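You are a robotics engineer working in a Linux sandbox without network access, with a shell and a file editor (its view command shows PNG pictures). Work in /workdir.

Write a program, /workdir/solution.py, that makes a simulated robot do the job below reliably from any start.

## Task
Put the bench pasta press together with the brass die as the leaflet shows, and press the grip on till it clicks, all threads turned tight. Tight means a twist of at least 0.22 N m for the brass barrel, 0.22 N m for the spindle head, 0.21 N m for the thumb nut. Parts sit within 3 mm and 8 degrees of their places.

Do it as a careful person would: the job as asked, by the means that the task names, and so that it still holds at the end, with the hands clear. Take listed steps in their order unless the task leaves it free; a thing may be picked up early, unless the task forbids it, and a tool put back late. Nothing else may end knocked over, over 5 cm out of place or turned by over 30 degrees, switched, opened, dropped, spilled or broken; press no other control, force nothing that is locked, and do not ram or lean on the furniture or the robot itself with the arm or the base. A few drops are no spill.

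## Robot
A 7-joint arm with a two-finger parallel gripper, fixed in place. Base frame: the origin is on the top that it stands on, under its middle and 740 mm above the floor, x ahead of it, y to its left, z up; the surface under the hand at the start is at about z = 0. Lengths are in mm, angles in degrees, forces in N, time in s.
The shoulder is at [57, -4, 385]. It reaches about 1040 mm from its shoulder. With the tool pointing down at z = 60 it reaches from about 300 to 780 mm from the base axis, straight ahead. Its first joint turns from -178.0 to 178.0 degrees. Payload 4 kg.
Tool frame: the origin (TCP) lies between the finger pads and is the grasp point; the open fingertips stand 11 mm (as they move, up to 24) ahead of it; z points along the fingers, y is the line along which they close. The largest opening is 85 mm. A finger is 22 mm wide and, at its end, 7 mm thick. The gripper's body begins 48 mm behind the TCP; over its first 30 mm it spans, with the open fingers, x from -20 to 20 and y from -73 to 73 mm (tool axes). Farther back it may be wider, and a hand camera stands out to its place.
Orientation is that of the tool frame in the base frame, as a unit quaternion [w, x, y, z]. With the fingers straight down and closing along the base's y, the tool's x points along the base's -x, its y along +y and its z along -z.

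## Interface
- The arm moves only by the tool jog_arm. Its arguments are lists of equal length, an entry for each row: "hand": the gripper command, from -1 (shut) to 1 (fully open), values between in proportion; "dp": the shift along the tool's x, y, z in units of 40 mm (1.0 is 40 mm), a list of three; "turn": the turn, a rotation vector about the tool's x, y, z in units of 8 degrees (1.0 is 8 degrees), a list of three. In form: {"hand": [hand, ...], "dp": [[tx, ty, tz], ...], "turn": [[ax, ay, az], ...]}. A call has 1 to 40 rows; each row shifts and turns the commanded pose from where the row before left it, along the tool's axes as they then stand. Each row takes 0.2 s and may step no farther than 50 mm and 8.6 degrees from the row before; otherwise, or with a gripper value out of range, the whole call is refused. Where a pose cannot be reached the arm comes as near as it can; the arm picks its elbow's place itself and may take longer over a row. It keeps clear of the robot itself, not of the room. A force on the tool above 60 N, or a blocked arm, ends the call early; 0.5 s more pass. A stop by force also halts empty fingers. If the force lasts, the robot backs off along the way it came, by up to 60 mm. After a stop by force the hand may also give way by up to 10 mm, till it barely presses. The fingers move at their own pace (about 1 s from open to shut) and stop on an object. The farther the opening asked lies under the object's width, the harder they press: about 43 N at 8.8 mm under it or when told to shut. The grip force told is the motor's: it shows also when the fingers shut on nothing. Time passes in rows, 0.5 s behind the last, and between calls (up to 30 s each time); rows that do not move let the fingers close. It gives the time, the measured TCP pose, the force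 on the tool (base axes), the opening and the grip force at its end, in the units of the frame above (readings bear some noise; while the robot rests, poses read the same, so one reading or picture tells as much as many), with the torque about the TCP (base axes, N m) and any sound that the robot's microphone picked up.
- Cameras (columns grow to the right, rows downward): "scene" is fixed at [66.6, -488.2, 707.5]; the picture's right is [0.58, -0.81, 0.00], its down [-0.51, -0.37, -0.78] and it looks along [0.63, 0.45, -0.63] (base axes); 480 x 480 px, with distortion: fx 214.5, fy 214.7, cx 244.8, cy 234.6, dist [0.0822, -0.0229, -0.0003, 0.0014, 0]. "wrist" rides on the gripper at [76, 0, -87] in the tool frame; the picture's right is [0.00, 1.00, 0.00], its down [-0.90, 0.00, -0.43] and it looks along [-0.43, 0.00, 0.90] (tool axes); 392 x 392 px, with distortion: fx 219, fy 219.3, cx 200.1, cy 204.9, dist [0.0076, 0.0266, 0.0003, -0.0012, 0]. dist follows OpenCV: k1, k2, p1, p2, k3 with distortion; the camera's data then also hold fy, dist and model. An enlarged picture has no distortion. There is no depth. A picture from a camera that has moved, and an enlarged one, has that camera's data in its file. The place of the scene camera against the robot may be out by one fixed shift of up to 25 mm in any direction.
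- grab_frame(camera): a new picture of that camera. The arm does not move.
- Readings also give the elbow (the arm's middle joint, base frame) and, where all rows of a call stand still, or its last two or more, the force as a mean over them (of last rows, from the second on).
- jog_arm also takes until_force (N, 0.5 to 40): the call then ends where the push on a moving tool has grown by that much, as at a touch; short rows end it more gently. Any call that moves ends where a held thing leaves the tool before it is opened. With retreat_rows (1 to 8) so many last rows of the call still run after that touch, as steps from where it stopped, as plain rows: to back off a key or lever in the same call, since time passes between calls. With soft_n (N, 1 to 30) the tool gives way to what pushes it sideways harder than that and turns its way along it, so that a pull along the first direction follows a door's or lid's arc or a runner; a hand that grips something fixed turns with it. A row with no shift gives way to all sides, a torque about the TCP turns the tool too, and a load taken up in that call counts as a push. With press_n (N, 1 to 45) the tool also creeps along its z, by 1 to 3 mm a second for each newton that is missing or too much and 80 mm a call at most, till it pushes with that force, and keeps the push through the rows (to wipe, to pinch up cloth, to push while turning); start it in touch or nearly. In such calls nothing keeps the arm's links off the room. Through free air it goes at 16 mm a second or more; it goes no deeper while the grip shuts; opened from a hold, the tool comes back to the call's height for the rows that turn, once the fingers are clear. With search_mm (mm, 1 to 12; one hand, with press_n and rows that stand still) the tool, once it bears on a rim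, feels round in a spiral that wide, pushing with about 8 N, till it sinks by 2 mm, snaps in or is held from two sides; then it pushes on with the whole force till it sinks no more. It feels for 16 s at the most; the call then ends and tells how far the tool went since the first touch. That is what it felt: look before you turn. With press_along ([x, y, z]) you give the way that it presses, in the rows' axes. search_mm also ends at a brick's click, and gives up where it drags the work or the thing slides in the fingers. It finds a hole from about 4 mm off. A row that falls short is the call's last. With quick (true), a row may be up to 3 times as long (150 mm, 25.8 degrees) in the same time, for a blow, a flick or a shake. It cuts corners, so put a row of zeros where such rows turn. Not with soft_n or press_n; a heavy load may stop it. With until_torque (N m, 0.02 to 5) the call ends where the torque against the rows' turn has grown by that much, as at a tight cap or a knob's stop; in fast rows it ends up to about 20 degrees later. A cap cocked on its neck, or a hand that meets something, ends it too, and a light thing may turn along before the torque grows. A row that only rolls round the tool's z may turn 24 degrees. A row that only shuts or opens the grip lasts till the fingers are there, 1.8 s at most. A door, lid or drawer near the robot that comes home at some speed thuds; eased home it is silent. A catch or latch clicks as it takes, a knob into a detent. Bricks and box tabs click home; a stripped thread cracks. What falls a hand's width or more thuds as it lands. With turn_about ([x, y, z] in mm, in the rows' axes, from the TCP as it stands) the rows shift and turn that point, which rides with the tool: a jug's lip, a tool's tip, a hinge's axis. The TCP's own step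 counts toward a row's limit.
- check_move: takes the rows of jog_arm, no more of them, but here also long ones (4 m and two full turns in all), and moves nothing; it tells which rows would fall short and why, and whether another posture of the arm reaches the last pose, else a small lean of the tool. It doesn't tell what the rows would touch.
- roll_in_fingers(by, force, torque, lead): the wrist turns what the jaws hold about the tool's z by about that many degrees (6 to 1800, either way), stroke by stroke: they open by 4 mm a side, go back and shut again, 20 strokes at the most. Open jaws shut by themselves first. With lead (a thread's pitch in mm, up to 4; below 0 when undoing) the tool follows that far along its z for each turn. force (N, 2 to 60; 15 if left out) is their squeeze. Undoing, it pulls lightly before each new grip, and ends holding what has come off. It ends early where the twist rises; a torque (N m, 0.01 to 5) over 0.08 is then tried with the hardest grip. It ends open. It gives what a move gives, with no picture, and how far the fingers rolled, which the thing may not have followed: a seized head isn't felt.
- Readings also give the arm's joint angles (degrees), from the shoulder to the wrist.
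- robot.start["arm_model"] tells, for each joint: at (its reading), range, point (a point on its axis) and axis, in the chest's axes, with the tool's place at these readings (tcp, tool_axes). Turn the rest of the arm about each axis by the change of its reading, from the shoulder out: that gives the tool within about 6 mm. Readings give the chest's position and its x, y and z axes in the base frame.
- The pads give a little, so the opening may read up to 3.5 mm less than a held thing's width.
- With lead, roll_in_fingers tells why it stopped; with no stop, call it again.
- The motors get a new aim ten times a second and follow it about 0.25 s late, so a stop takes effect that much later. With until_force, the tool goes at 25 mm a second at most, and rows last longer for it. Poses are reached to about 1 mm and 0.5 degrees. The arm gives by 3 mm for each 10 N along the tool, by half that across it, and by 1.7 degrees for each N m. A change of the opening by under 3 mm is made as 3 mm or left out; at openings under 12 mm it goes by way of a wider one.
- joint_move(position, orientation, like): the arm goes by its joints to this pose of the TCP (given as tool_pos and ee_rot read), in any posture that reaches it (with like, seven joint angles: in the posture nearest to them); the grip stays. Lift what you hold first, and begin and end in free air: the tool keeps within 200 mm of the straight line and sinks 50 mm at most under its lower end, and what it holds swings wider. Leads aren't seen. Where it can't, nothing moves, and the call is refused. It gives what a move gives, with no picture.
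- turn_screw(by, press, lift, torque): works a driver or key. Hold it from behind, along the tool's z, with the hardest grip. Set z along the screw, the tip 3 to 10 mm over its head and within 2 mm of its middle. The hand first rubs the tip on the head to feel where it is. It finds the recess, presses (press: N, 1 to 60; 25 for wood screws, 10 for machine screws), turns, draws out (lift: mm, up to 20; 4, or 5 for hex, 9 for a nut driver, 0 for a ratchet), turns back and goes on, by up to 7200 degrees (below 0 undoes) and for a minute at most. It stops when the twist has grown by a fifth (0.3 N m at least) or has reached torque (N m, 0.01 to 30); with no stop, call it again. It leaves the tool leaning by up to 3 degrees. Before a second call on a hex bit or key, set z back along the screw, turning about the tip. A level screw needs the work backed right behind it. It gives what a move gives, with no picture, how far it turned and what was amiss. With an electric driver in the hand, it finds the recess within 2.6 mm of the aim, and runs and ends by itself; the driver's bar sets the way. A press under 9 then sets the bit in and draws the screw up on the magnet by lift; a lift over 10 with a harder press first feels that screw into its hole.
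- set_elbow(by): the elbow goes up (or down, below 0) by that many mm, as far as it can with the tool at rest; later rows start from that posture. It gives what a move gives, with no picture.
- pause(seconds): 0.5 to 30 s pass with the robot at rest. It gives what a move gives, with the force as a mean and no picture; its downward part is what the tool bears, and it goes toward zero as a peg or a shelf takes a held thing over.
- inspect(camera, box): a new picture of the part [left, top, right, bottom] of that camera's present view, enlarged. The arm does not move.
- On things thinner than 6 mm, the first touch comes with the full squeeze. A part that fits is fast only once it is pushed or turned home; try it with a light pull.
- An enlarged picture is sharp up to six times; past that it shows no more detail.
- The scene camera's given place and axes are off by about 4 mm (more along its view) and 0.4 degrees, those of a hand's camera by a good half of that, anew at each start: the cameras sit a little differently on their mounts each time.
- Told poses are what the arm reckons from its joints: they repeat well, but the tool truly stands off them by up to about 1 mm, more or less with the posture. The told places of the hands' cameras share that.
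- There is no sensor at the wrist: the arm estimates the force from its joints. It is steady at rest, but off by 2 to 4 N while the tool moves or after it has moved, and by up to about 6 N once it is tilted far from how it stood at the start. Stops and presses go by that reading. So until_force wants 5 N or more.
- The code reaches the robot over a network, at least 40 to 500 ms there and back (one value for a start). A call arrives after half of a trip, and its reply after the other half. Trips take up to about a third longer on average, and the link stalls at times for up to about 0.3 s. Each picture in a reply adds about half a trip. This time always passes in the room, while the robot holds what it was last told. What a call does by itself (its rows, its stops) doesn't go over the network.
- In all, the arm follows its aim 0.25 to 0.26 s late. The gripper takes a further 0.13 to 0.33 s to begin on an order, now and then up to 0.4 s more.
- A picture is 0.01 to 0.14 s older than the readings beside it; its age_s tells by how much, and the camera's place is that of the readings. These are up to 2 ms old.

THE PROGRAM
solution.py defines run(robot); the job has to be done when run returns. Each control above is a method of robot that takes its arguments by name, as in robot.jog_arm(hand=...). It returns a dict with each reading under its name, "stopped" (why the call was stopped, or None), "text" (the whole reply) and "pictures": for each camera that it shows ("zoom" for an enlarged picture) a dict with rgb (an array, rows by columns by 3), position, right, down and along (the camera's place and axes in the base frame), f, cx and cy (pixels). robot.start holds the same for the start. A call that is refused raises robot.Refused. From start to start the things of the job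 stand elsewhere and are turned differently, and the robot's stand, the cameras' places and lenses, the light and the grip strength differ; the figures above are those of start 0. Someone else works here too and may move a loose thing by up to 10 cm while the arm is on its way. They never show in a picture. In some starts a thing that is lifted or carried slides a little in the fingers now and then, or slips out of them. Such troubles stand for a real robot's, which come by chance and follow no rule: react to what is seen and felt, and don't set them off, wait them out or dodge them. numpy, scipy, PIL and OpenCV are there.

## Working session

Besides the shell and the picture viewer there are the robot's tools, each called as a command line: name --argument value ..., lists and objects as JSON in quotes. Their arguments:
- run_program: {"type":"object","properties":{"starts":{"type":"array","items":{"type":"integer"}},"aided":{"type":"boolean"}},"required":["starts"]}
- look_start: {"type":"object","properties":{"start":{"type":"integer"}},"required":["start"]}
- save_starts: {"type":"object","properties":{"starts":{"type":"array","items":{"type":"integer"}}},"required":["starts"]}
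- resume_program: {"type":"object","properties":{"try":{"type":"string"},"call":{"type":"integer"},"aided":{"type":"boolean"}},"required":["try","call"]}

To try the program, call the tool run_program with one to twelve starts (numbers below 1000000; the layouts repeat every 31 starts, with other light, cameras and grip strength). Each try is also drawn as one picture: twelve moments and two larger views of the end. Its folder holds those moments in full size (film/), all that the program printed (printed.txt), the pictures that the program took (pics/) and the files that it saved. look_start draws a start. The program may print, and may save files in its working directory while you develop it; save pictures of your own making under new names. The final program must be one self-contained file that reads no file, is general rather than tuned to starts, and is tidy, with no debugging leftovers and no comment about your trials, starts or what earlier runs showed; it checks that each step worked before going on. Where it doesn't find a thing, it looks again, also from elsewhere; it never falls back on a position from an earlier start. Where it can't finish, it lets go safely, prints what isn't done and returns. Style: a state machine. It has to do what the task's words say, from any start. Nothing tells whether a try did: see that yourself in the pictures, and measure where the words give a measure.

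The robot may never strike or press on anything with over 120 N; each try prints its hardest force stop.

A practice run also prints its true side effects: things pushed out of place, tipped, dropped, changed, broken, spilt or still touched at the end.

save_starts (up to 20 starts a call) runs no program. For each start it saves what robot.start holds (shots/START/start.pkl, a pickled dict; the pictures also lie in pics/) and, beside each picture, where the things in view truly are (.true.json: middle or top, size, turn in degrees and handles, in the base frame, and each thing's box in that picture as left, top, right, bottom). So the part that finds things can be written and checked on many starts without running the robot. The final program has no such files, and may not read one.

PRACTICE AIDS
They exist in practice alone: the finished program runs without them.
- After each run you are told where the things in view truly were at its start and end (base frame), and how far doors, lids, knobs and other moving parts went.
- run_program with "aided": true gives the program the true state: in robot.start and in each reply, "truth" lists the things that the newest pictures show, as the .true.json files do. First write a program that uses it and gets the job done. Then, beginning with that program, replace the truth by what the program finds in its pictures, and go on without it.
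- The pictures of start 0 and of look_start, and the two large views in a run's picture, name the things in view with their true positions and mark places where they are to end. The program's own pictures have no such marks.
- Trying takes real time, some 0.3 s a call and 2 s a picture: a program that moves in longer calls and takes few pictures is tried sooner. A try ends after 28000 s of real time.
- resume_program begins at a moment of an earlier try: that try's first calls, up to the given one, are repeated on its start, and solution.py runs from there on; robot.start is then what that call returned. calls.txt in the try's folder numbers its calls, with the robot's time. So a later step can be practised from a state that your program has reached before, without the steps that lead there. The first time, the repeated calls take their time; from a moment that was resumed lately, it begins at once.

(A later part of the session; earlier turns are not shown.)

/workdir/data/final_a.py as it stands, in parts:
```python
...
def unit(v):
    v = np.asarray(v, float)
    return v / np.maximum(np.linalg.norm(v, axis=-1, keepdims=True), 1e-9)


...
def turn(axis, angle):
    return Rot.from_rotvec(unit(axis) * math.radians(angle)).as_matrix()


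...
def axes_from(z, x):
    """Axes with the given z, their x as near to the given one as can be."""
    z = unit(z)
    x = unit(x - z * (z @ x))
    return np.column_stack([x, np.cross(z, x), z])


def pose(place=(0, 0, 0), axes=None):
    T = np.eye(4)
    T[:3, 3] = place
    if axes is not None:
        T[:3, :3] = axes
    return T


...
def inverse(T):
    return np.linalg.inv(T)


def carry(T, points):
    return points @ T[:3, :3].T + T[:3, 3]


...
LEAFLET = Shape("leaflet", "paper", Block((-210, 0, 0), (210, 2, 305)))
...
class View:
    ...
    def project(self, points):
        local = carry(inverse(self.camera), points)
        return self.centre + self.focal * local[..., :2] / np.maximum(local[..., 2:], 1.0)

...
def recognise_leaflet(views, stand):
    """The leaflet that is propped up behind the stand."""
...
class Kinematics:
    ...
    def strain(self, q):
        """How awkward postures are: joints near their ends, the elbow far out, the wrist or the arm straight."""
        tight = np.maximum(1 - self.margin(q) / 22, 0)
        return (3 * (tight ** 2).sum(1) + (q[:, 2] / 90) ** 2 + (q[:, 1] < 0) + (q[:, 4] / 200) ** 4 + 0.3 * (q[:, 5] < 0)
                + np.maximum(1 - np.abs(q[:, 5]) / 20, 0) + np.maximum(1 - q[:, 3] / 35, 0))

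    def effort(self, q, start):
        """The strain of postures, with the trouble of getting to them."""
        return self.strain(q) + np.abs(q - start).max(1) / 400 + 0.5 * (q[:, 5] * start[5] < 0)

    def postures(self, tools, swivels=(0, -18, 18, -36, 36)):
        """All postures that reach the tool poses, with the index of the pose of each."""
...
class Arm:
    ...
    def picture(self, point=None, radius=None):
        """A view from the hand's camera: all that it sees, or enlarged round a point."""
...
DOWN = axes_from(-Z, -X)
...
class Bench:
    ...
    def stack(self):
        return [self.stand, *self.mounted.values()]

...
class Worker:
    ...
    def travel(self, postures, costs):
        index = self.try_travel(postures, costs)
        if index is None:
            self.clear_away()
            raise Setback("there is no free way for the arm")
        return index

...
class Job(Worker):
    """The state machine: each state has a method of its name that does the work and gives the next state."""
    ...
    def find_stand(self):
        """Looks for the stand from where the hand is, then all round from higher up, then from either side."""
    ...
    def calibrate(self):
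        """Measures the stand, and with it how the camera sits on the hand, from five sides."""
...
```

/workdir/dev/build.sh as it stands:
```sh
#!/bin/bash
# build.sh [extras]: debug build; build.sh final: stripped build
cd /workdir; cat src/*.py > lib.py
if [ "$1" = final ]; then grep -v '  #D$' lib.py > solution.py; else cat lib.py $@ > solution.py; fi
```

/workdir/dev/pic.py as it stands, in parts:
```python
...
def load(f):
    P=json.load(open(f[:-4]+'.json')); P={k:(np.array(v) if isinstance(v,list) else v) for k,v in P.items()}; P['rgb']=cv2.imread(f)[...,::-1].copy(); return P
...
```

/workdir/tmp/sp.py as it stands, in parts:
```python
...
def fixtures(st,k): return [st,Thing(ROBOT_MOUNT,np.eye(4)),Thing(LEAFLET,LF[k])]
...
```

run_program --starts '[167,168,169,170,171,172,173,174,175,177,178,179]'

```text
start 167: the program ran to its end; ended at 1099 s after 396 calls; force stops 0; side effects: none; picture: runs/046_start167/film.png
truly, at the start (base frame, mm): brass die middle [608.0, 339.0, 9.0], turned -7.0 degrees; piston middle [789.0, 383.0, 21.0], turned 60.0 degrees; crank arm middle [394.0, -158.0, 14.0], turned -57.0 degrees; brass barrel middle [700.0, 259.0, 33.0], turned 57.0 degrees; spindle head middle [453.0, -20.0, 19.0], turned 75.0 degrees; thumb nut middle [607.0, 201.0, 10.0], turned -77.0 degrees; wooden grip middle [421.0, 269.0, 13.0], turned 75.0 degrees
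truly, at the end (base frame, mm): crank arm middle [536.0, 129.0, 258.0], turned -152.0 degrees; brass barrel middle [573.0, 148.0, 138.0], turned -78.0 degrees; spindle head middle [573.0, 148.0, 220.0], turned -61.0 degrees; thumb nut middle [573.0, 148.0, 264.0], turned -71.0 degrees; wooden grip middle [495.0, 107.0, 280.0], turned 120.0 degrees; crank rest middle [370.0, 66.0, 6.0], turned -135.0 degrees
The press is together: its threads are tight and the grip has clicked on.

start 168: the program ran to its end; ended at 1259 s after 472 calls; force stops 0; side effects: none; picture: runs/046_start168/film.png
truly, at the start (base frame, mm): brass die middle [340.0, 154.0, 9.0], turned 4.0 degrees; piston middle [220.0, 204.0, 21.0], turned 0.0 degrees; crank arm middle [624.0, 235.0, 14.0], turned 166.0 degrees; brass barrel middle [317.0, 6.0, 33.0], turned 68.0 degrees; spindle head middle [679.0, 358.0, 19.0], turned -154.0 degrees; thumb nut middle [499.0, 161.0, 10.0], turned 174.0 degrees; wooden grip middle [761.0, 161.0, 13.0], turned 89.0 degrees; crank rest middle [592.0, 115.0, 6.0], turned 0.0 degrees
truly, at the end (base frame, mm): crank arm middle [430.0, 212.0, 258.0], turned 16.0 degrees; brass barrel middle [390.0, 200.0, 138.0], turned 162.0 degrees; spindle head middle [390.0, 200.0, 220.0], turned -73.0 degrees; thumb nut middle [390.0, 200.0, 264.0], turned 169.0 degrees; wooden grip middle [475.0, 224.0, 280.0], turned 105.0 degrees; leaflet middle [393.0, 507.0, 133.0], turned 2.0 degrees
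The press is together: its threads are tight and the grip has clicked on.

start 169: the program ran to its end; ended at 1469 s after 450 calls; force stops 0; side effects: none; picture: runs/046_start169/film.png
truly, at the start (base frame, mm): brass die middle [93.0, 331.0, 9.0], turned -113.0 degrees; piston middle [-109.0, 458.0, 21.0], turned -127.0 degrees; crank arm middle [243.0, 435.0, 14.0], turned 47.0 degrees; brass barrel middle [-43.0, 366.0, 33.0], turned 167.0 degrees; spindle head middle [115.0, 490.0, 19.0], turned 86.0 degrees; thumb nut middle [336.0, 610.0, 10.0], turned 26.0 degrees; wooden grip middle [409.0, 719.0, 13.0], turned -171.0 degrees; crank rest middle [266.0, 571.0, 6.0], turned 45.0 degrees
truly, at the end (base frame, mm): crank arm middle [98.0, 511.0, 258.0], turned 34.0 degrees; brass barrel middle [63.0, 488.0, 138.0], turned 0.0 degrees; spindle head middle [63.0, 488.0, 220.0], turned -56.0 degrees; thumb nut middle [63.0, 488.0, 264.0], turned 51.0 degrees; wooden grip middle [136.0, 537.0, 280.0], turned -46.0 degrees; crank rest middle [266.0, 571.0, 6.0], turned 45.0 degrees
The press is together: its threads are tight and the grip has clicked on.

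start 170: the program ran to its end; ended at 1218 s after 372 calls; force stops 0; side effects: none; picture: runs/046_start170/film.png
truly, at the start (base frame, mm): brass die middle [304.0, 312.0, 9.0], turned -45.0 degrees; piston middle [18.0, 436.0, 21.0], turned -11.0 degrees; crank arm middle [333.0, 185.0, 14.0], turned -172.0 degrees; brass barrel middle [171.0, 398.0, 33.0], turned 144.0 degrees; spindle head middle [536.0, 290.0, 19.0], turned -59.0 degrees; thumb nut middle [610.0, 129.0, 10.0], turned 171.0 degrees; wooden grip middle [702.0, 331.0, 13.0], turned -154.0 degrees; leaflet middle [295.0, 596.0, 133.0], turned -5.0 degrees; crank rest middle [592.0, 215.0, 6.0], turned 0.0 degrees; blue die middle [120.0, 210.0, 9.0], turned 0.0 degrees
truly, at the end (base frame, mm): crank arm middle [431.0, 308.0, 258.0], turned 11.0 degrees; brass barrel middle [390.0, 300.0, 138.0], turned -45.0 degrees; spindle head middle [390.0, 300.0, 220.0], turned 11.0 degrees; thumb nut middle [390.0, 300.0, 264.0], turned -154.0 degrees; wooden grip middle [476.0, 317.0, 280.0], turned -75.0 degrees; crank rest middle [592.0, 215.0, 6.0], turned 0.0 degrees
The press is together: its threads are tight and the grip has clicked on.

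start 171: the program ran to its end; ended at 1181 s after 401 calls; force stops 0; side effects: none; picture: runs/046_start171/film.png
truly, at the start (base frame, mm): brass die middle [303.0, 49.0, 9.0], turned 124.0 degrees; piston middle [193.0, 328.0, 21.0], turned -47.0 degrees; crank arm middle [480.0, 175.0, 14.0], turned 107.0 degrees; brass barrel middle [257.0, 174.0, 33.0], turned -12.0 degrees; spindle head middle [659.0, 260.0, 19.0], turned 5.0 degrees; thumb nut middle [650.0, -33.0, 10.0], turned -155.0 degrees; wooden grip middle [484.0, 350.0, 13.0], turned 71.0 degrees; leaflet middle [333.0, 510.0, 133.0], turned 2.0 degrees
truly, at the end (base frame, mm): crank arm middle [420.0, 171.0, 258.0], turned -45.0 degrees; brass barrel middle [390.0, 200.0, 138.0], turned 135.0 degrees; spindle head middle [390.0, 200.0, 220.0], turned 46.0 degrees; thumb nut middle [390.0, 200.0, 264.0], turned -164.0 degrees; wooden grip middle [453.0, 138.0, 280.0], turned -85.0 degrees; crank rest middle [592.0, 115.0, 6.0], turned 0.0 degrees
The press is together: its threads are tight and the grip has clicked on.

start 172: the program ran to its end; ended at 1204 s after 413 calls; force stops 0; side effects: none; picture: runs/046_start172/film.png
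truly, at the start (base frame, mm): brass die middle [312.0, 124.0, 9.0], turned 124.0 degrees; piston middle [343.0, -31.0, 21.0], turned -152.0 degrees; crank arm middle [496.0, -176.0, 14.0], turned -122.0 degrees; brass barrel middle [256.0, -75.0, 33.0], turned 125.0 degrees; spindle head middle [661.0, -274.0, 19.0], turned 37.0 degrees; thumb nut middle [543.0, -219.0, 10.0], turned 140.0 degrees; wooden grip middle [367.0, -358.0, 13.0], turned -63.0 degrees; leaflet middle [630.0, -8.0, 133.0], turned -50.0 degrees; crank rest middle [500.0, -337.0, 6.0], turned -45.0 degrees
truly, at the end (base frame, mm): crank arm middle [458.0, -146.0, 258.0], turned -16.0 degrees; brass barrel middle [417.0, -134.0, 138.0], turned 79.0 degrees; spindle head middle [417.0, -134.0, 220.0], turned -105.0 degrees; thumb nut middle [417.0, -134.0, 264.0], turned 144.0 degrees; wooden grip middle [502.0, -158.0, 280.0], turned -133.0 degrees; leaflet middle [630.0, -8.0, 133.0], turned -50.0 degrees
The press is together: its threads are tight and the grip has clicked on.

start 173: the program ran to its end; ended at 1088 s after 382 calls; force stops 0; side effects: none; picture: runs/046_start173/film.png
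truly, at the start (base frame, mm): brass die middle [393.0, 311.0, 9.0], turned 27.0 degrees; piston middle [682.0, 38.0, 21.0], turned -1.0 degrees; crank arm middle [538.0, 35.0, 14.0], turned -88.0 degrees; brass barrel middle [575.0, 176.0, 33.0], turned -175.0 degrees; spindle head middle [503.0, 331.0, 19.0], turned 124.0 degrees; thumb nut middle [359.0, 210.0, 10.0], turned -56.0 degrees; wooden grip middle [174.0, 380.0, 13.0], turned 56.0 degrees; leaflet middle [516.0, -153.0, 133.0], turned 177.0 degrees; crank rest middle [258.0, 235.0, 6.0], turned 180.0 degrees
truly, at the end (base frame, mm): crank arm middle [418.0, 145.0, 258.0], turned -174.0 degrees; brass barrel middle [460.0, 150.0, 138.0], turned 135.0 degrees; spindle head middle [460.0, 150.0, 220.0], turned 97.0 degrees; thumb nut middle [460.0, 150.0, 264.0], turned -96.0 degrees; wooden grip middle [373.0, 140.0, 280.0], turned -59.0 degrees; crank rest middle [258.0, 235.0, 6.0], turned 180.0 degrees
The press is together: its threads are tight and the grip has clicked on.

start 174: the program ran to its end; ended at 1084 s after 357 calls; force stops 0; side effects: none; picture: runs/046_start174/film.png
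truly, at the start (base frame, mm): brass die middle [108.0, 317.0, 9.0], turned -95.0 degrees; piston middle [344.0, 159.0, 21.0], turned 115.0 degrees; crank arm middle [619.0, 274.0, 14.0], turned -90.0 degrees; brass barrel middle [222.0, 265.0, 33.0], turned 16.0 degrees; spindle head middle [556.0, 343.0, 19.0], turned 77.0 degrees; thumb nut middle [487.0, 239.0, 10.0], turned -166.0 degrees; wooden grip middle [494.0, 163.0, 13.0], turned 150.0 degrees; crank rest middle [592.0, 165.0, 6.0], turned 0.0 degrees
truly, at the end (base frame, mm): crank arm middle [421.0, 222.0, 258.0], turned -42.0 degrees; brass barrel middle [390.0, 250.0, 138.0], turned 120.0 degrees; spindle head middle [390.0, 250.0, 220.0], turned -42.0 degrees; thumb nut middle [390.0, 250.0, 264.0], turned -159.0 degrees; wooden grip middle [456.0, 191.0, 280.0], turned 120.0 degrees; crank rest middle [592.0, 165.0, 6.0], turned 0.0 degrees
The press is together: its threads are tight and the grip has clicked on.

start 175: the program ran to its end; ended at 1264 s after 417 calls; force stops 0; side effects: none; picture: runs/046_start175/film.png
truly, at the start (base frame, mm): brass die middle [385.0, -47.0, 9.0], turned -157.0 degrees; piston middle [320.0, 234.0, 21.0], turned 6.0 degrees; crank arm middle [528.0, 2.0, 14.0], turned 111.0 degrees; brass barrel middle [120.0, 293.0, 33.0], turned 145.0 degrees; spindle head middle [665.0, -75.0, 19.0], turned -105.0 degrees; thumb nut middle [534.0, -102.0, 10.0], turned -50.0 degrees; wooden grip middle [622.0, -315.0, 13.0], turned 17.0 degrees; crank rest middle [429.0, -196.0, 6.0], turned -45.0 degrees
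truly, at the end (base frame, mm): crank arm middle [383.0, -14.0, 258.0], turned -30.0 degrees; brass barrel middle [346.0, 7.0, 138.0], turned -60.0 degrees; spindle head middle [346.0, 7.0, 220.0], turned 60.0 degrees; thumb nut middle [346.0, 7.0, 264.0], turned -74.0 degrees; wooden grip middle [422.0, -37.0, 280.0], turned 61.0 degrees; leaflet middle [550.0, 225.0, 133.0], turned -45.0 degrees
The press is together: its threads are tight and the grip has clicked on.

start 177: the program ran to its end; ended at 1223 s after 400 calls; force stops 0; side effects: none; picture: runs/046_start177/film.png
truly, at the start (base frame, mm): brass die middle [548.0, 106.0, 9.0], turned -90.0 degrees; piston middle [-13.0, 477.0, 21.0], turned 144.0 degrees; crank arm middle [554.0, 396.0, 14.0], turned 46.0 degrees; brass barrel middle [387.0, 157.0, 33.0], turned 2.0 degrees; spindle head middle [344.0, 270.0, 19.0], turned -77.0 degrees; thumb nut middle [434.0, 258.0, 10.0], turned 22.0 degrees; wooden grip middle [501.0, 233.0, 13.0], turned -68.0 degrees
truly, at the end (base frame, mm): crank arm middle [431.0, 290.0, 258.0], turned -14.0 degrees; brass barrel middle [390.0, 300.0, 138.0], turned 121.0 degrees; spindle head middle [390.0, 300.0, 220.0], turned 166.0 degrees; thumb nut middle [390.0, 300.0, 264.0], turned 10.0 degrees; wooden grip middle [475.0, 279.0, 280.0], turned -68.0 degrees; crank rest middle [592.0, 215.0, 6.0], turned 0.0 degrees
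The press is together: its threads are tight and the grip has clicked on.

start 178: the program ran to its end; ended at 1083 s after 363 calls; force stops 0; side effects: none; picture: runs/046_start178/film.png
truly, at the start (base frame, mm): brass die middle [301.0, 169.0, 9.0], turned 127.0 degrees; piston middle [332.0, -209.0, 21.0], turned -99.0 degrees; crank arm middle [423.0, -149.0, 14.0], turned 41.0 degrees; brass barrel middle [385.0, 12.0, 33.0], turned 105.0 degrees; spindle head middle [553.0, -389.0, 19.0], turned 59.0 degrees; thumb nut middle [421.0, -240.0, 10.0], turned -145.0 degrees; wooden grip middle [648.0, -323.0, 13.0], turned 161.0 degrees; crank rest middle [571.0, -266.0, 6.0], turned -45.0 degrees; leaflet middle [606.0, 174.0, 133.0], turned -36.0 degrees
truly, at the end (base frame, mm): crank arm middle [530.0, -64.0, 258.0], turned -1.0 degrees; brass barrel middle [488.0, -64.0, 138.0], turned -106.0 degrees; spindle head middle [488.0, -64.0, 220.0], turned -90.0 degrees; thumb nut middle [488.0, -64.0, 264.0], turned -152.0 degrees; wooden grip middle [576.0, -64.0, 280.0], turned -104.0 degrees; leaflet middle [606.0, 174.0, 133.0], turned -36.0 degrees
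The press is together: its threads are tight and the grip has clicked on.

start 179: the program ran to its end; ended at 1171 s after 430 calls; force stops 0; side effects: none; picture: runs/046_start179/film.png
truly, at the start (base frame, mm): brass die middle [271.0, -138.0, 9.0], turned 131.0 degrees; piston middle [229.0, 180.0, 21.0], turned -62.0 degrees; crank arm middle [566.0, -37.0, 14.0], turned -134.0 degrees; brass barrel middle [423.0, 93.0, 33.0], turned -99.0 degrees; spindle head middle [386.0, -68.0, 19.0], turned 131.0 degrees; thumb nut middle [583.0, -297.0, 10.0], turned 82.0 degrees; wooden grip middle [561.0, -403.0, 13.0], turned 148.0 degrees
truly, at the end (base frame, mm): crank arm middle [482.0, -58.0, 258.0], turned -46.0 degrees; brass barrel middle [453.0, -28.0, 138.0], turned 91.0 degrees; spindle head middle [453.0, -28.0, 220.0], turned -136.0 degrees; thumb nut middle [453.0, -28.0, 264.0], turned 70.0 degrees; wooden grip middle [514.0, -91.0, 280.0], turned -105.0 degrees; crank rest middle [535.0, -231.0, 6.0], turned -45.0 degrees
The press is together: its threads are tight and the grip has clicked on.
```

```bash
cd /workdir; md5sum solution.py runs/046_start167/solution.py runs/046_start179/solution.py; grep -n '#D\|log(\|note(.[a-z]*.,\|pickle\|open(' solution.py | cut -c1-120; ls runs/046_start168; head -5 runs/046_start168/calls.txt | cut -c1-250; grep -h roll_in runs/046_start168/calls.txt | tail -4 | cut -c1-300; cat runs/046_start*/calls.txt | sed -E 's/[-0-9.]+//g' | cut -c1-140 | sort | uniq -c | sort -rn | head -30
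```

```text
9a92389611898e218113153170f8ced5  solution.py
9a92389611898e218113153170f8ced5  runs/046_start167/solution.py
9a92389611898e218113153170f8ced5  runs/046_start179/solution.py
457:    rounds = max(1, math.ceil(math.log(max(reach / finest, 1), 1.7)))
494:    colour = np.log(cv2.GaussianBlur(view.rgb.astype(np.float32), (0, 0), 0.7) + 8)
1632:    def note(self, thing):
calls.txt
film
film.png
pics
printed.txt
solution.py
1 0.1 s inspect
2 0.5 s inspect
3 4.1 s joint_move
4 4.2 s inspect
5 12.5 s joint_move
411 1124.4 s roll_in_fingers
414 1142.6 s roll_in_fingers
464 1236.9 s roll_in_fingers
466 1250.8 s roll_in_fingers
   1989   s joint_move
   1376   s inspect
   1046   s jog_arm
    398   s roll_in_fingers
      5   s pause
```

View /workdir/runs/046_start169/film.png

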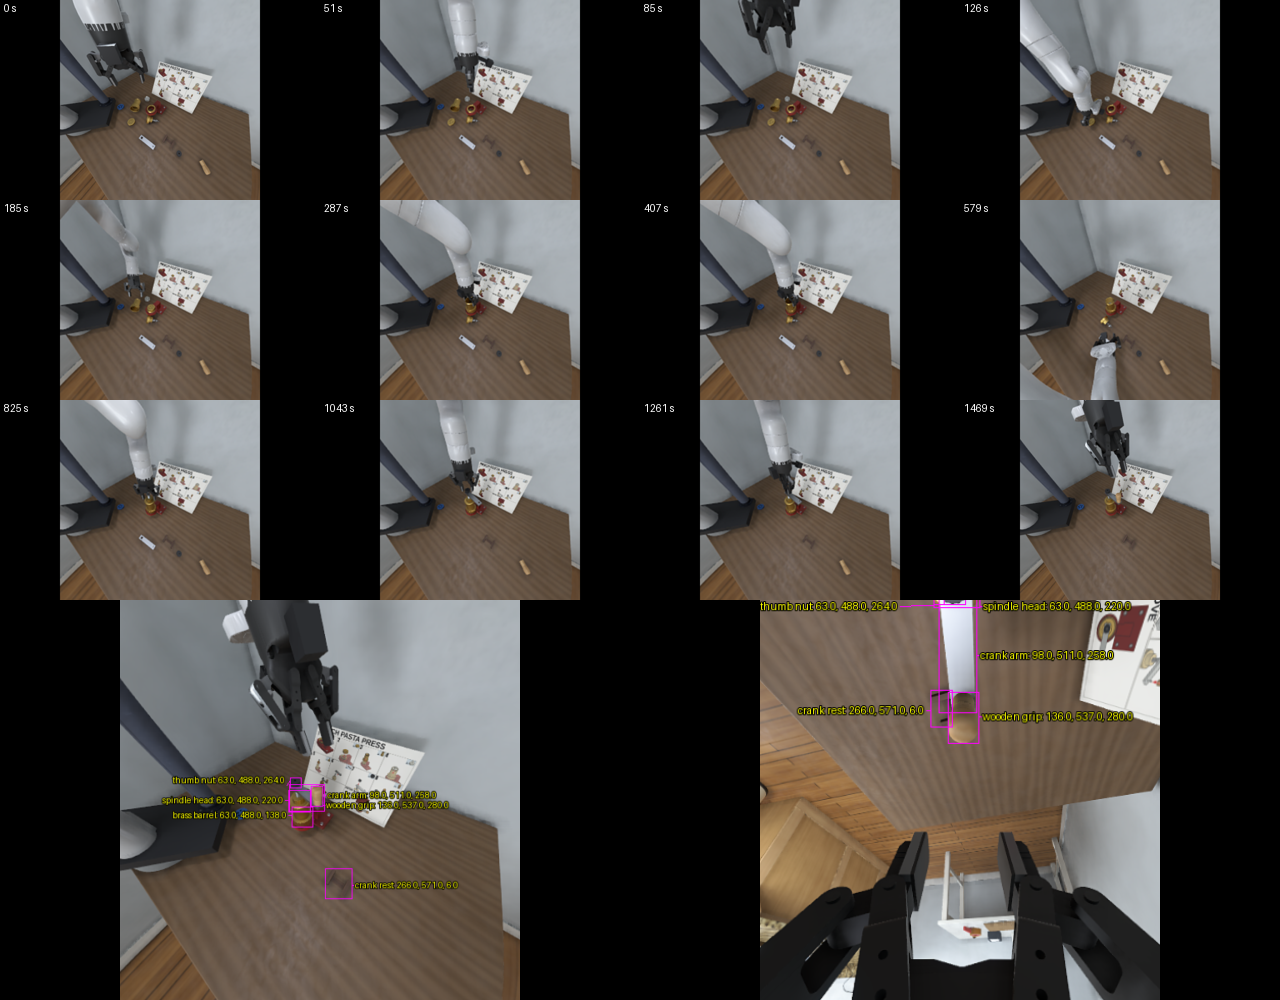

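```bash
cd /workdir && grep -H pause runs/046_start*/calls.txt; for f in $(grep -l pause runs/046_start*/calls.txt); do echo $f; grep -B7 -A4 pause $f | awk '{printf "%s:%s:%s ", $1,$2,$4} END{print ""}'; done; ls runs/046_start168/pics | head -5; ls runs/046_start168/pics | wc -l; for s in 167 168 169 170 171 172 173 174 175 177 178 179; do echo -n "$s rolls $(grep -c roll_in runs/046_start$s/calls.txt) pics $(ls runs/046_start$s/pics/*.png | wc -l); "; done
```

```text
runs/046_start168/calls.txt:46 99.2 s pause
runs/046_start168/calls.txt:90 175.3 s pause
runs/046_start175/calls.txt:148 415.1 s pause
runs/046_start175/calls.txt:175 474.3 s pause
runs/046_start179/calls.txt:45 87.2 s pause
runs/046_start168/calls.txt
39:79.3:inspect 40:88.3:jog_arm 41:89.8:joint_move 42:93.2:joint_move 43:94.7:joint_move 44:96.3:joint_move 45:96.4:inspect 46:99.2:pause 47:104.4:joint_move 48:104.5:inspect 49:104.8:inspect 50:105.6:inspect --:: 83:162.5:joint_move 84:163.6:joint_move 85:163.7:inspect 86:165.1:jog_arm 87:167.3:jog_arm 88:169.3:jog_arm 89:172.7:jog_arm 90:175.3:pause 91:177.1:jog_arm 92:182.4:joint_move 93:183.5:joint_move 94:183.6:inspect 
runs/046_start175/calls.txt
141:401.3:inspect 142:402.4:jog_arm 143:404.8:jog_arm 144:406.7:jog_arm 145:410.2:jog_arm 146:410.4:inspect 147:412.4:joint_move 148:415.1:pause 149:417.0:jog_arm 150:418.8:joint_move 151:421.4:joint_move 152:421.6:inspect --:: 168:454.3:inspect 169:454.8:inspect 170:460.8:joint_move 171:460.9:inspect 172:469.1:jog_arm 173:470.7:joint_move 174:470.9:inspect 175:474.3:pause 176:477.7:joint_move 177:477.9:inspect 178:478.3:inspect 179:479.7:inspect 
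runs/046_start179/calls.txt
38:70.8:joint_move 39:70.8:inspect 40:75.5:jog_arm 41:76.7:joint_move 42:83.0:joint_move 43:84.3:joint_move 44:84.3:inspect 45:87.2:pause 46:94.3:joint_move 47:94.4:inspect 48:94.6:inspect 49:95.5:inspect 
000_scene.json
000_scene.png
000_wrist.json
000_wrist.png
001_zoom.json
270
167 rolls 33 pics 112; 168 rolls 32 pics 135; 169 rolls 32 pics 128; 170 rolls 34 pics 106; 171 rolls 36 pics 107; 172 rolls 34 pics 116; 173 rolls 34 pics 107; 174 rolls 32 pics 108; 175 rolls 34 pics 134; 177 rolls 32 pics 114; 178 rolls 33 pics 110; 179 rolls 32 pics 123; 
```

```bash
cd /workdir && for s in 168 175 179; do echo $s $(ls runs/046_start$s/pics/*.png | xargs -n1 basename | cut -c1-3 | uniq | head -75 | tr '\n' ' '); done; cat runs/046_start168/pics/001_zoom.json | head -c 500
```

```text
168 000 001 002 004 007 009 012 015 018 019 020 021 022 023 024 025 027 028 029 030 031 032 035 038 040 041 042 043 045 047 055 059 060 061 062 063 064 067 071 077 080 084 090 092 093 094 096 102 113 116 117 118 119 120 121 122 123 126 128 131 132 133 135 141 146 150 152 155 161 165 207 211 212 213 214
175 000 001 004 005 008 009 012 015 017 020 023 026 027 028 029 030 031 032 034 035 036 037 038 039 042 045 046 048 050 051 052 055 062 068 072 075 080 083 084 085 086 088 094 100 104 107 112 118 164 167 168 169 171 175 180 187 189 190 191 192 193 195 198 199 200 202 203 204 205 207 210 214 215 216 217
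179 000 001 002 004 007 009 012 015 017 018 020 021 022 023 024 025 026 027 028 030 031 034 037 038 039 042 043 044 045 048 055 059 060 061 062 063 066 073 079 083 088 092 095 096 097 099 104 110 116 119 125 130 172 175 176 177 178 179 181 185 190 194 198 203 206 207 208 210 219 225 234 237 244 248 285
{"position": [441.6, 121.5, 430.3], "right": [-0.0014, 1.0, -0.0027], "down": [0.9031, 0.0024, 0.4295], "along": [0.4295, -0.0019, -0.9031], "f": 224.8, "cx": 199.2, "cy": 204.3, "age_s": 0.023}
```

```bash
cd /workdir && cat > tmp/pz.py <<'E'
import glob,cv2,numpy as np
rows=[]
for s in (168,175,179):
    L=[l.split() for l in open(f'runs/046_start{s}/calls.txt')]
    ins=[int(l[0]) for l in L if l[-1]=='inspect']; P=sorted(glob.glob(f'runs/046_start{s}/pics/*_zoom.png')); print(s,len(ins),len(P))
    for l in L:
        if l[-1]=='pause':
            k=sum(i<int(l[0]) for i in ins); row=[]
            for j in range(k-2,k+5):
                im=cv2.resize(cv2.imread(P[j]),(200,200),interpolation=cv2.INTER_AREA)
                cv2.putText(im,f'{s} #{ins[j]}',(3,14),0,.45,(0,255,255) if j>=k else (0,0,255),1); row.append(im)
            rows.append(np.hstack(row))
cv2.imwrite('tmp/m.png',np.vstack(rows))
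E
python tmp/pz.py
```

```text
168 133 133
175 132 132
179 121 121
```

View /workdir/tmp/m.png

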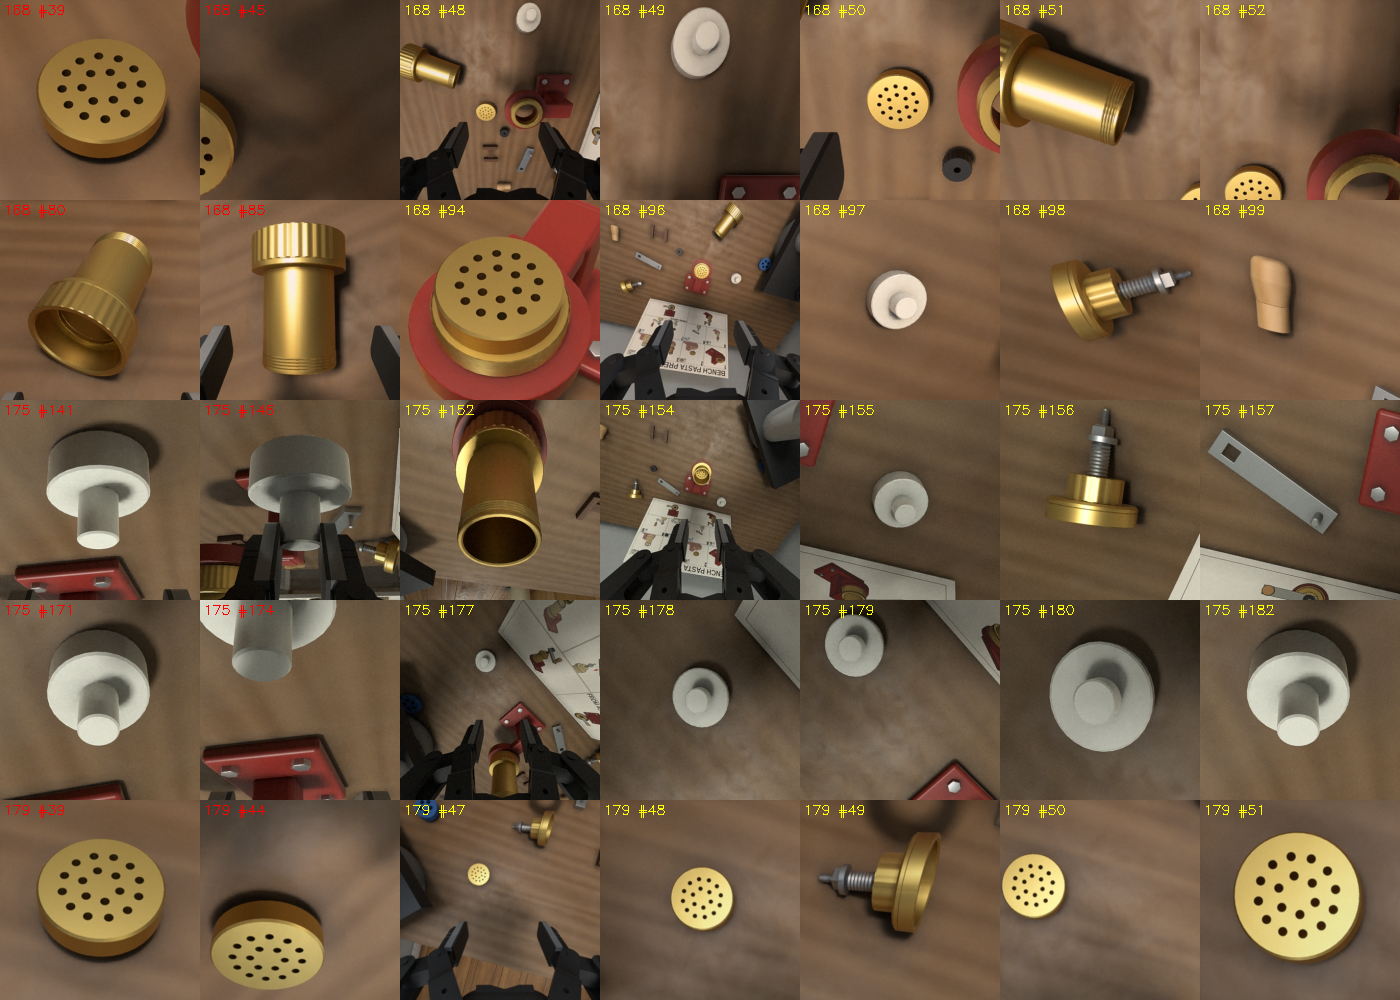

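```bash
cd /workdir && cat > tmp/pz2.py <<'E'
import glob,cv2,json,numpy as np
S={167:(573,148),168:(390,200),169:(63,488),170:(390,300),171:(390,200),172:(417,-134),173:(460,150),174:(390,250),175:(346,7),177:(390,300),178:(488,-64),179:(453,-28)}
cols=[]
for s,(x,y) in S.items():
    L=[l.split() for l in open(f'runs/046_start{s}/calls.txt')]
    ins=[int(l[0]) for l in L if l[-1]=='inspect']; rolls=[int(l[0]) for l in L if l[-1]=='roll_in_fingers']
    P=sorted(glob.glob(f'runs/046_start{s}/pics/*_zoom.png'))
    gaps=[b for a,b in zip(rolls,rolls[1:]) if b-a>25]
    def aimed(z,lo,hi):
        best=None
        for n,f in zip(ins,P):
            if lo<n<hi:
                c=json.load(open(f[:-3]+'json')); d=np.array([x,y,z])-c['position']; w=d@c['along']
                u=np.array([c['cx']+c['f']*(d@c['right'])/w,c['cy']+c['f']*(d@c['down'])/w])
                e=np.linalg.norm(u-196)
                if w>0 and c['f']/w>3.2 and e<22: best=f
        return best
    first_head=gaps[0]; last_barrel=max(r for r in rolls if r<first_head)
    fs=[aimed(103,20,rolls[0]-12),aimed(133,last_barrel+12,first_head-12),P[-1],sorted(glob.glob(f'runs/046_start{s}/film/11_*'))[0]]
    col=[cv2.resize(cv2.imread(f),(200,200),interpolation=cv2.INTER_AREA) if f else np.zeros((200,200,3),'u1') for f in fs]
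    cv2.putText(col[0],str(s),(3,14),0,.5,(0,255,255),1); cols.append(np.hstack(col))
cv2.imwrite('tmp/m.png',np.vstack([np.hstack(cols[k:k+2]) for k in range(0,12,2)]))
E
python tmp/pz2.py
```

```text
(no output)
```

View /workdir/tmp/m.png

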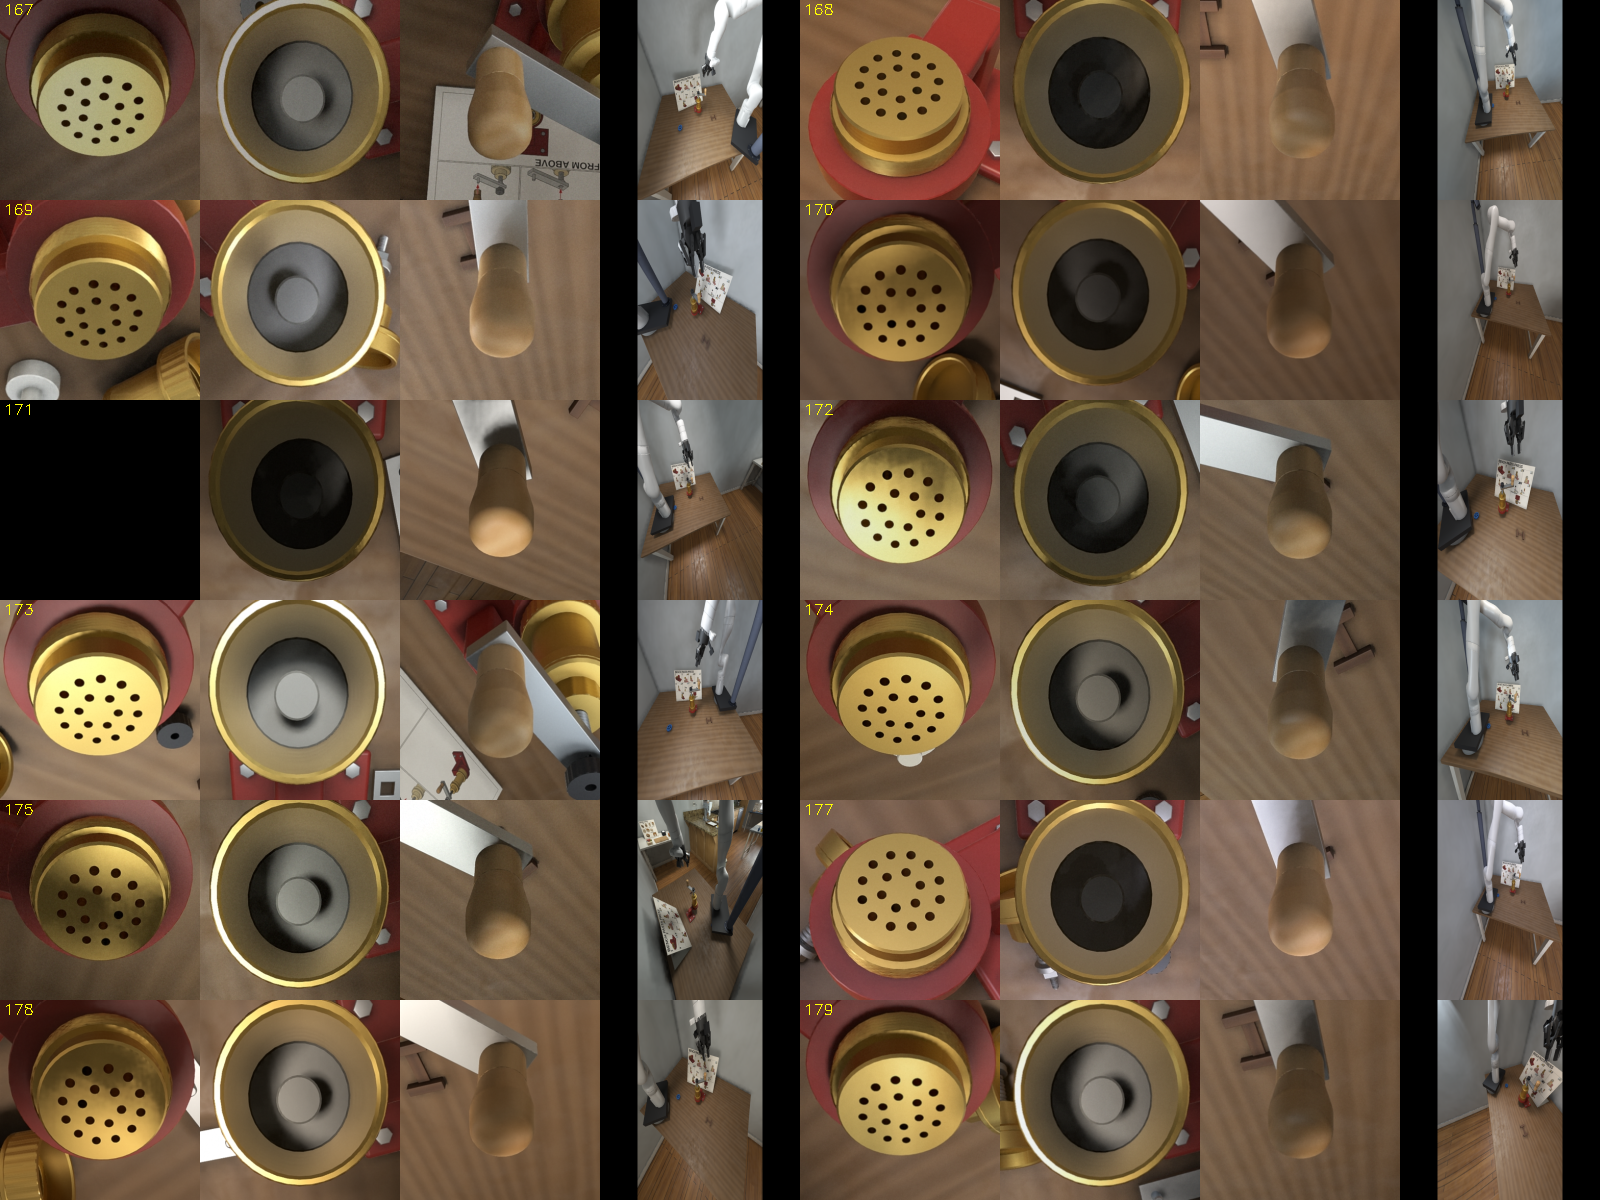

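```bash
cd /workdir && ls start0/pics shots 2>/dev/null | head -20; f=$(ls shots/*/pics/*scene*.true.json 2>/dev/null | head -1); echo $f; python -c "
import json,sys,glob
ks=set();names=set()
for f in glob.glob('shots/*/pics/*.true.json')+glob.glob('shots/*/*.true.json'):
    d=json.load(open(f)); L=d if isinstance(d,list) else d.get('things',d)
    for t in (L if isinstance(L,list) else L.values()):
        ks|=set(t); names.add(t.get('name'))
print(ks,names)"; ls data | head -40; python - <<'E'
import glob,cv2,numpy as np
P=sorted(glob.glob('/workdir/runs/046_start171/pics/*_zoom.png'))[20:44]
ims=[cv2.resize(cv2.imread(f),(150,150),interpolation=cv2.INTER_AREA) for f in P]
cv2.imwrite('/workdir/tmp/m.png',np.vstack([np.hstack(ims[k:k+8]) for k in range(0,24,8)]))
E
```

```text
shots:
0
1
10
11
12
13
14
15
16
17
18
19
2
20
21
22
23
24
25
shots/0/pics/000_scene.true.json
{'name', 'centre', 'tilt', 'size', 'yaw', 'foot_top_z', 'box'} {'leaflet', 'brass barrel', 'brass die', 'crank arm', 'crank rest', 'spindle head', 'wooden grip', 'thumb nut', 'blue die', 'piston'}
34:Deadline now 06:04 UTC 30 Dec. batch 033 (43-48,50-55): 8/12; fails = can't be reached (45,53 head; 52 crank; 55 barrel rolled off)
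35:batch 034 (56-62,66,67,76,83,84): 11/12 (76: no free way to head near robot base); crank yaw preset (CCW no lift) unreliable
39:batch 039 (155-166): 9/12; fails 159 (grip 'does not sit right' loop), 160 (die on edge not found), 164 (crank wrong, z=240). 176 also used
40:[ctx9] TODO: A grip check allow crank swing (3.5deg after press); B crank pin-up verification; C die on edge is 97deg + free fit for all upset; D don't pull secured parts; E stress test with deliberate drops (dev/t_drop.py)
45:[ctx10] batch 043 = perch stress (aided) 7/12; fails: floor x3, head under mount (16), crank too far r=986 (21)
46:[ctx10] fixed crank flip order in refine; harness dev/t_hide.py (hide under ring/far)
b032
b033
b034
b035
b036
b037
b039
b042
b043
b044
ck
final_a.py
hand
leaflets.pkl
meas1
r028
sq
survey
worlds.pkl
worlds17.pkl
```

View /workdir/tmp/m.png

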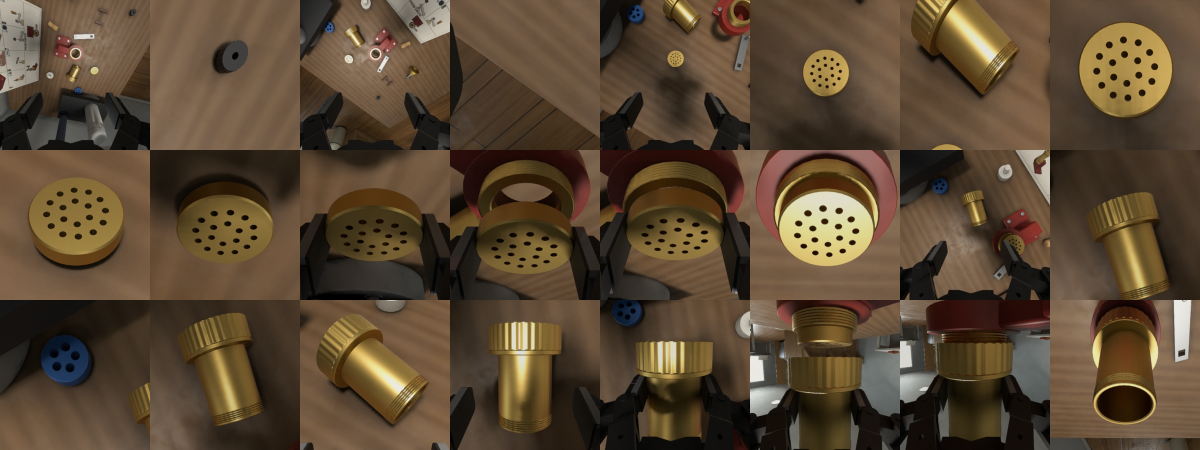

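View /workdir/start0/pics/000_wrist.png

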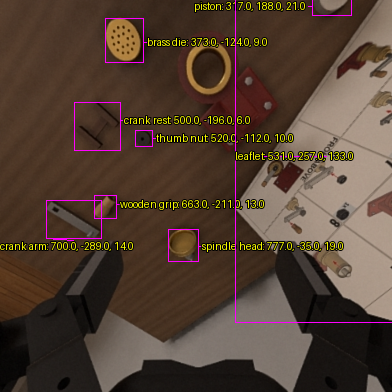

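```bash
cd /workdir; ls -d runs/00* runs/01* 2>/dev/null | tr '\n' ' '; for d in runs/00[1-4]*; do echo $d $(ls $d/pics 2>/dev/null | grep -c png); done; ls tmp/*.png | head -30; ls dev
```

```text
runs/003_start1 runs/004_start1 runs/005_start1 runs/006_start1 runs/007_start1 runs/008_start1 runs/009_start1 runs/010_start1 runs/011_start1 runs/012_start1 runs/013_start1 runs/014_start0 runs/014_start15 runs/014_start18 runs/014_start7 runs/015_start1 runs/015_start10 runs/015_start11 runs/015_start15 runs/015_start2 runs/015_start26 runs/015_start3 runs/015_start4 runs/015_start5 runs/015_start6 runs/015_start8 runs/015_start9 runs/016_start15 runs/017_start1 runs/017_start10 runs/017_start19 runs/017_start2 runs/017_start20 runs/017_start26 runs/017_start3 runs/017_start4 runs/017_start5 runs/017_start6 runs/017_start8 runs/017_start9 runs/018_start1 runs/019_start1 runs/003_start1 2
runs/004_start1 0
tmp/m.png
tmp/m1.png
tmp/tune0.png
tmp/tune1.png
tmp/tune2.png
tmp/tune3.png
tmp/tune4.png
tmp/tune5.png
tmp/tune6.png
tmp/tune7.png
tmp/tune8.png
base.py
build.sh
dm.py
drops.py
dry.py
dry_under.py
dv.py
ed.py
keep.sh
kin.py
lay.py
lint.py
log.sh
meas.py
meas2.py
meas3.py
mont.py
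off.py
pic.py
stats.py
sv.py
t_collect.py
t_common.py
t_creep.py
t_drop.py
t_head.py
t_held.py
t_hide.py
t_jm.py
t_m1.py
t_m2.py
t_m3.py
t_m4.py
t_m5.py
t_m6.py
t_m7.py
t_m8.py
t_m9.py
t_perch.py
t_rec.py
t_res.py
t_restore.py
t_survey.py
tomo.py
views.py
wide.py
```

```bash
cd /workdir && cat > solution.py.tmp <<'E'
E
rm solution.py.tmp; cat > dev/t_leaf.py <<'E'


def run(robot):
    job = Job(robot)
    job.find_stand(); job.calibrate()
    arm, bench = job.arm, job.bench
    stand = bench.stand
    q, _ = job.model.postures([pose(stand.place + Z * 470, stand.pose[:3, :3] @ turn(Z, 90 + side) @ DOWN) for side in (0,)])
    job.travel(q, job.model.effort(q, arm.joints))
    leaflet = bench.fixtures[LEAFLET] = recognise_leaflet([arm.picture()], stand)
    n = -leaflet.pose[:3, 1]; up = leaflet.pose[:3, 2]
    tools = []
    for far in (280, 320, 360):
        for tilt in (0, 10, 20):
            for roll in (0, 180):
                look = unit(-n - Z * math.tan(math.radians(tilt)))
                cam = pose(leaflet.middle - look * far, axes_from(look, leaflet.pose[:3, 0]) @ turn(Z, roll))
                tools.append(cam @ inverse(arm.mount))
    q, index = job.model.postures(np.array(tools))
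    job.travel(q, job.model.strain(q) + index / 20)
    out = np.zeros((915, 1260, 3), 'u1')
    for i in range(3):
        for j in range(4):
            x0, z0 = -210 + 105 * j, 305 - 305 / 3 * i
            v = arm.picture(carry(leaflet.pose, np.array([x0 + 52, 0, z0 - 51])), 70)
            g = np.stack(np.meshgrid(x0 + np.arange(315) / 3, z0 - np.arange(305) / 3), -1)
            px = v.project(carry(leaflet.pose, np.dstack([g[..., 0], 0 * g[..., 0], g[..., 1]]))).astype('f4')
            out[305 * i:305 * i + 305, 315 * j:315 * j + 315] = cv2.remap(np.ascontiguousarray(v.rgb[..., ::-1]), px, None, cv2.INTER_CUBIC)
    cv2.imwrite('leaflet.png', out)
E
dev/build.sh dev/t_leaf.py
```

```text
(no output)
```

run_program --starts '[15]' --aided true

```text
start 15: the program crashed; ended at 64 s after 18 calls; force stops 0; side effects: none; picture: runs/047_start15/film.png
truly, at the start (base frame, mm): brass die middle [304.0, 312.0, 9.0], turned -45.0 degrees; piston middle [18.0, 436.0, 21.0], turned -11.0 degrees; crank arm middle [333.0, 185.0, 14.0], turned -172.0 degrees; brass barrel middle [171.0, 398.0, 33.0], turned 144.0 degrees; spindle head middle [536.0, 290.0, 19.0], turned -59.0 degrees; thumb nut middle [610.0, 129.0, 10.0], turned 171.0 degrees; wooden grip middle [702.0, 331.0, 13.0], turned -154.0 degrees; crank rest middle [592.0, 215.0, 6.0], turned 0.0 degrees
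truly, at the end (base frame, mm): brass die middle [304.0, 312.0, 9.0], turned -45.0 degrees; piston middle [18.0, 436.0, 21.0], turned -11.0 degrees; crank arm middle [333.0, 185.0, 14.0], turned -172.0 degrees; brass barrel middle [171.0, 398.0, 33.0], turned 144.0 degrees; spindle head middle [536.0, 290.0, 19.0], turned -59.0 degrees; thumb nut middle [610.0, 129.0, 10.0], turned 171.0 degrees; wooden grip middle [702.0, 331.0, 13.0], turned -154.0 degrees; crank rest middle [592.0, 215.0, 6.0], turned 0.0 degrees; leaflet middle [295.0, 596.0, 133.0], turned -5.0 degrees; blue die middle [120.0, 210.0, 9.0], turned 0.0 degrees
Traceback (most recent call last):
  File "solution.py", line 2391, in run
    job.find_stand(); job.calibrate()
                      ~~~~~~~~~~~~~^^
  File "solution.py", line 2035, in calibrate
    note('cal',views[-1],[stand.moved(result.motion)],result,result.camera[:3,3],stand.moved(result.motion).place)  #D
    ~~~~^^^^^^^^^^^^^^^^^^^^^^^^^^^^^^^^^^^^^^^^^^^^^^^^^^^^^^^^^^^^^^^^^^^^^^^^^^^^^^^^^^^^^^^^^^^^^^^^^^^^^^^^^^
  File "solution.py", line 1286, in note
    pickle.dump(dict(png=cv2.imencode('.png',view.rgb)[1],focal=view.focal,centre=view.centre,camera=view.camera,blocked=np.packbits(view.blocked),tool=view.tool,opening=view.opening,things=[(t.shape.name,t.pose) for t in things],world=[(t.shape.name,t.pose) for t in JOB[0].bench.things()],held=JOB[0].held and (JOB[0].held.shape.name,JOB[0].held.pose,JOB[0].held_width)),open(f'dbg/{view.n:03d}_{tag}.pkl','wb'))  #D
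                                                                                                                                                                                                                                                                            ~~~^^^
IndexError: list index out of range
```

```bash
cd /workdir && cp data/final_a.py solution.py && md5sum solution.py && ls runs/047*/
```

```text
9a92389611898e218113153170f8ced5  solution.py
calls.txt
dbg
film
film.png
log.txt
pics
printed.txt
solution.py
```

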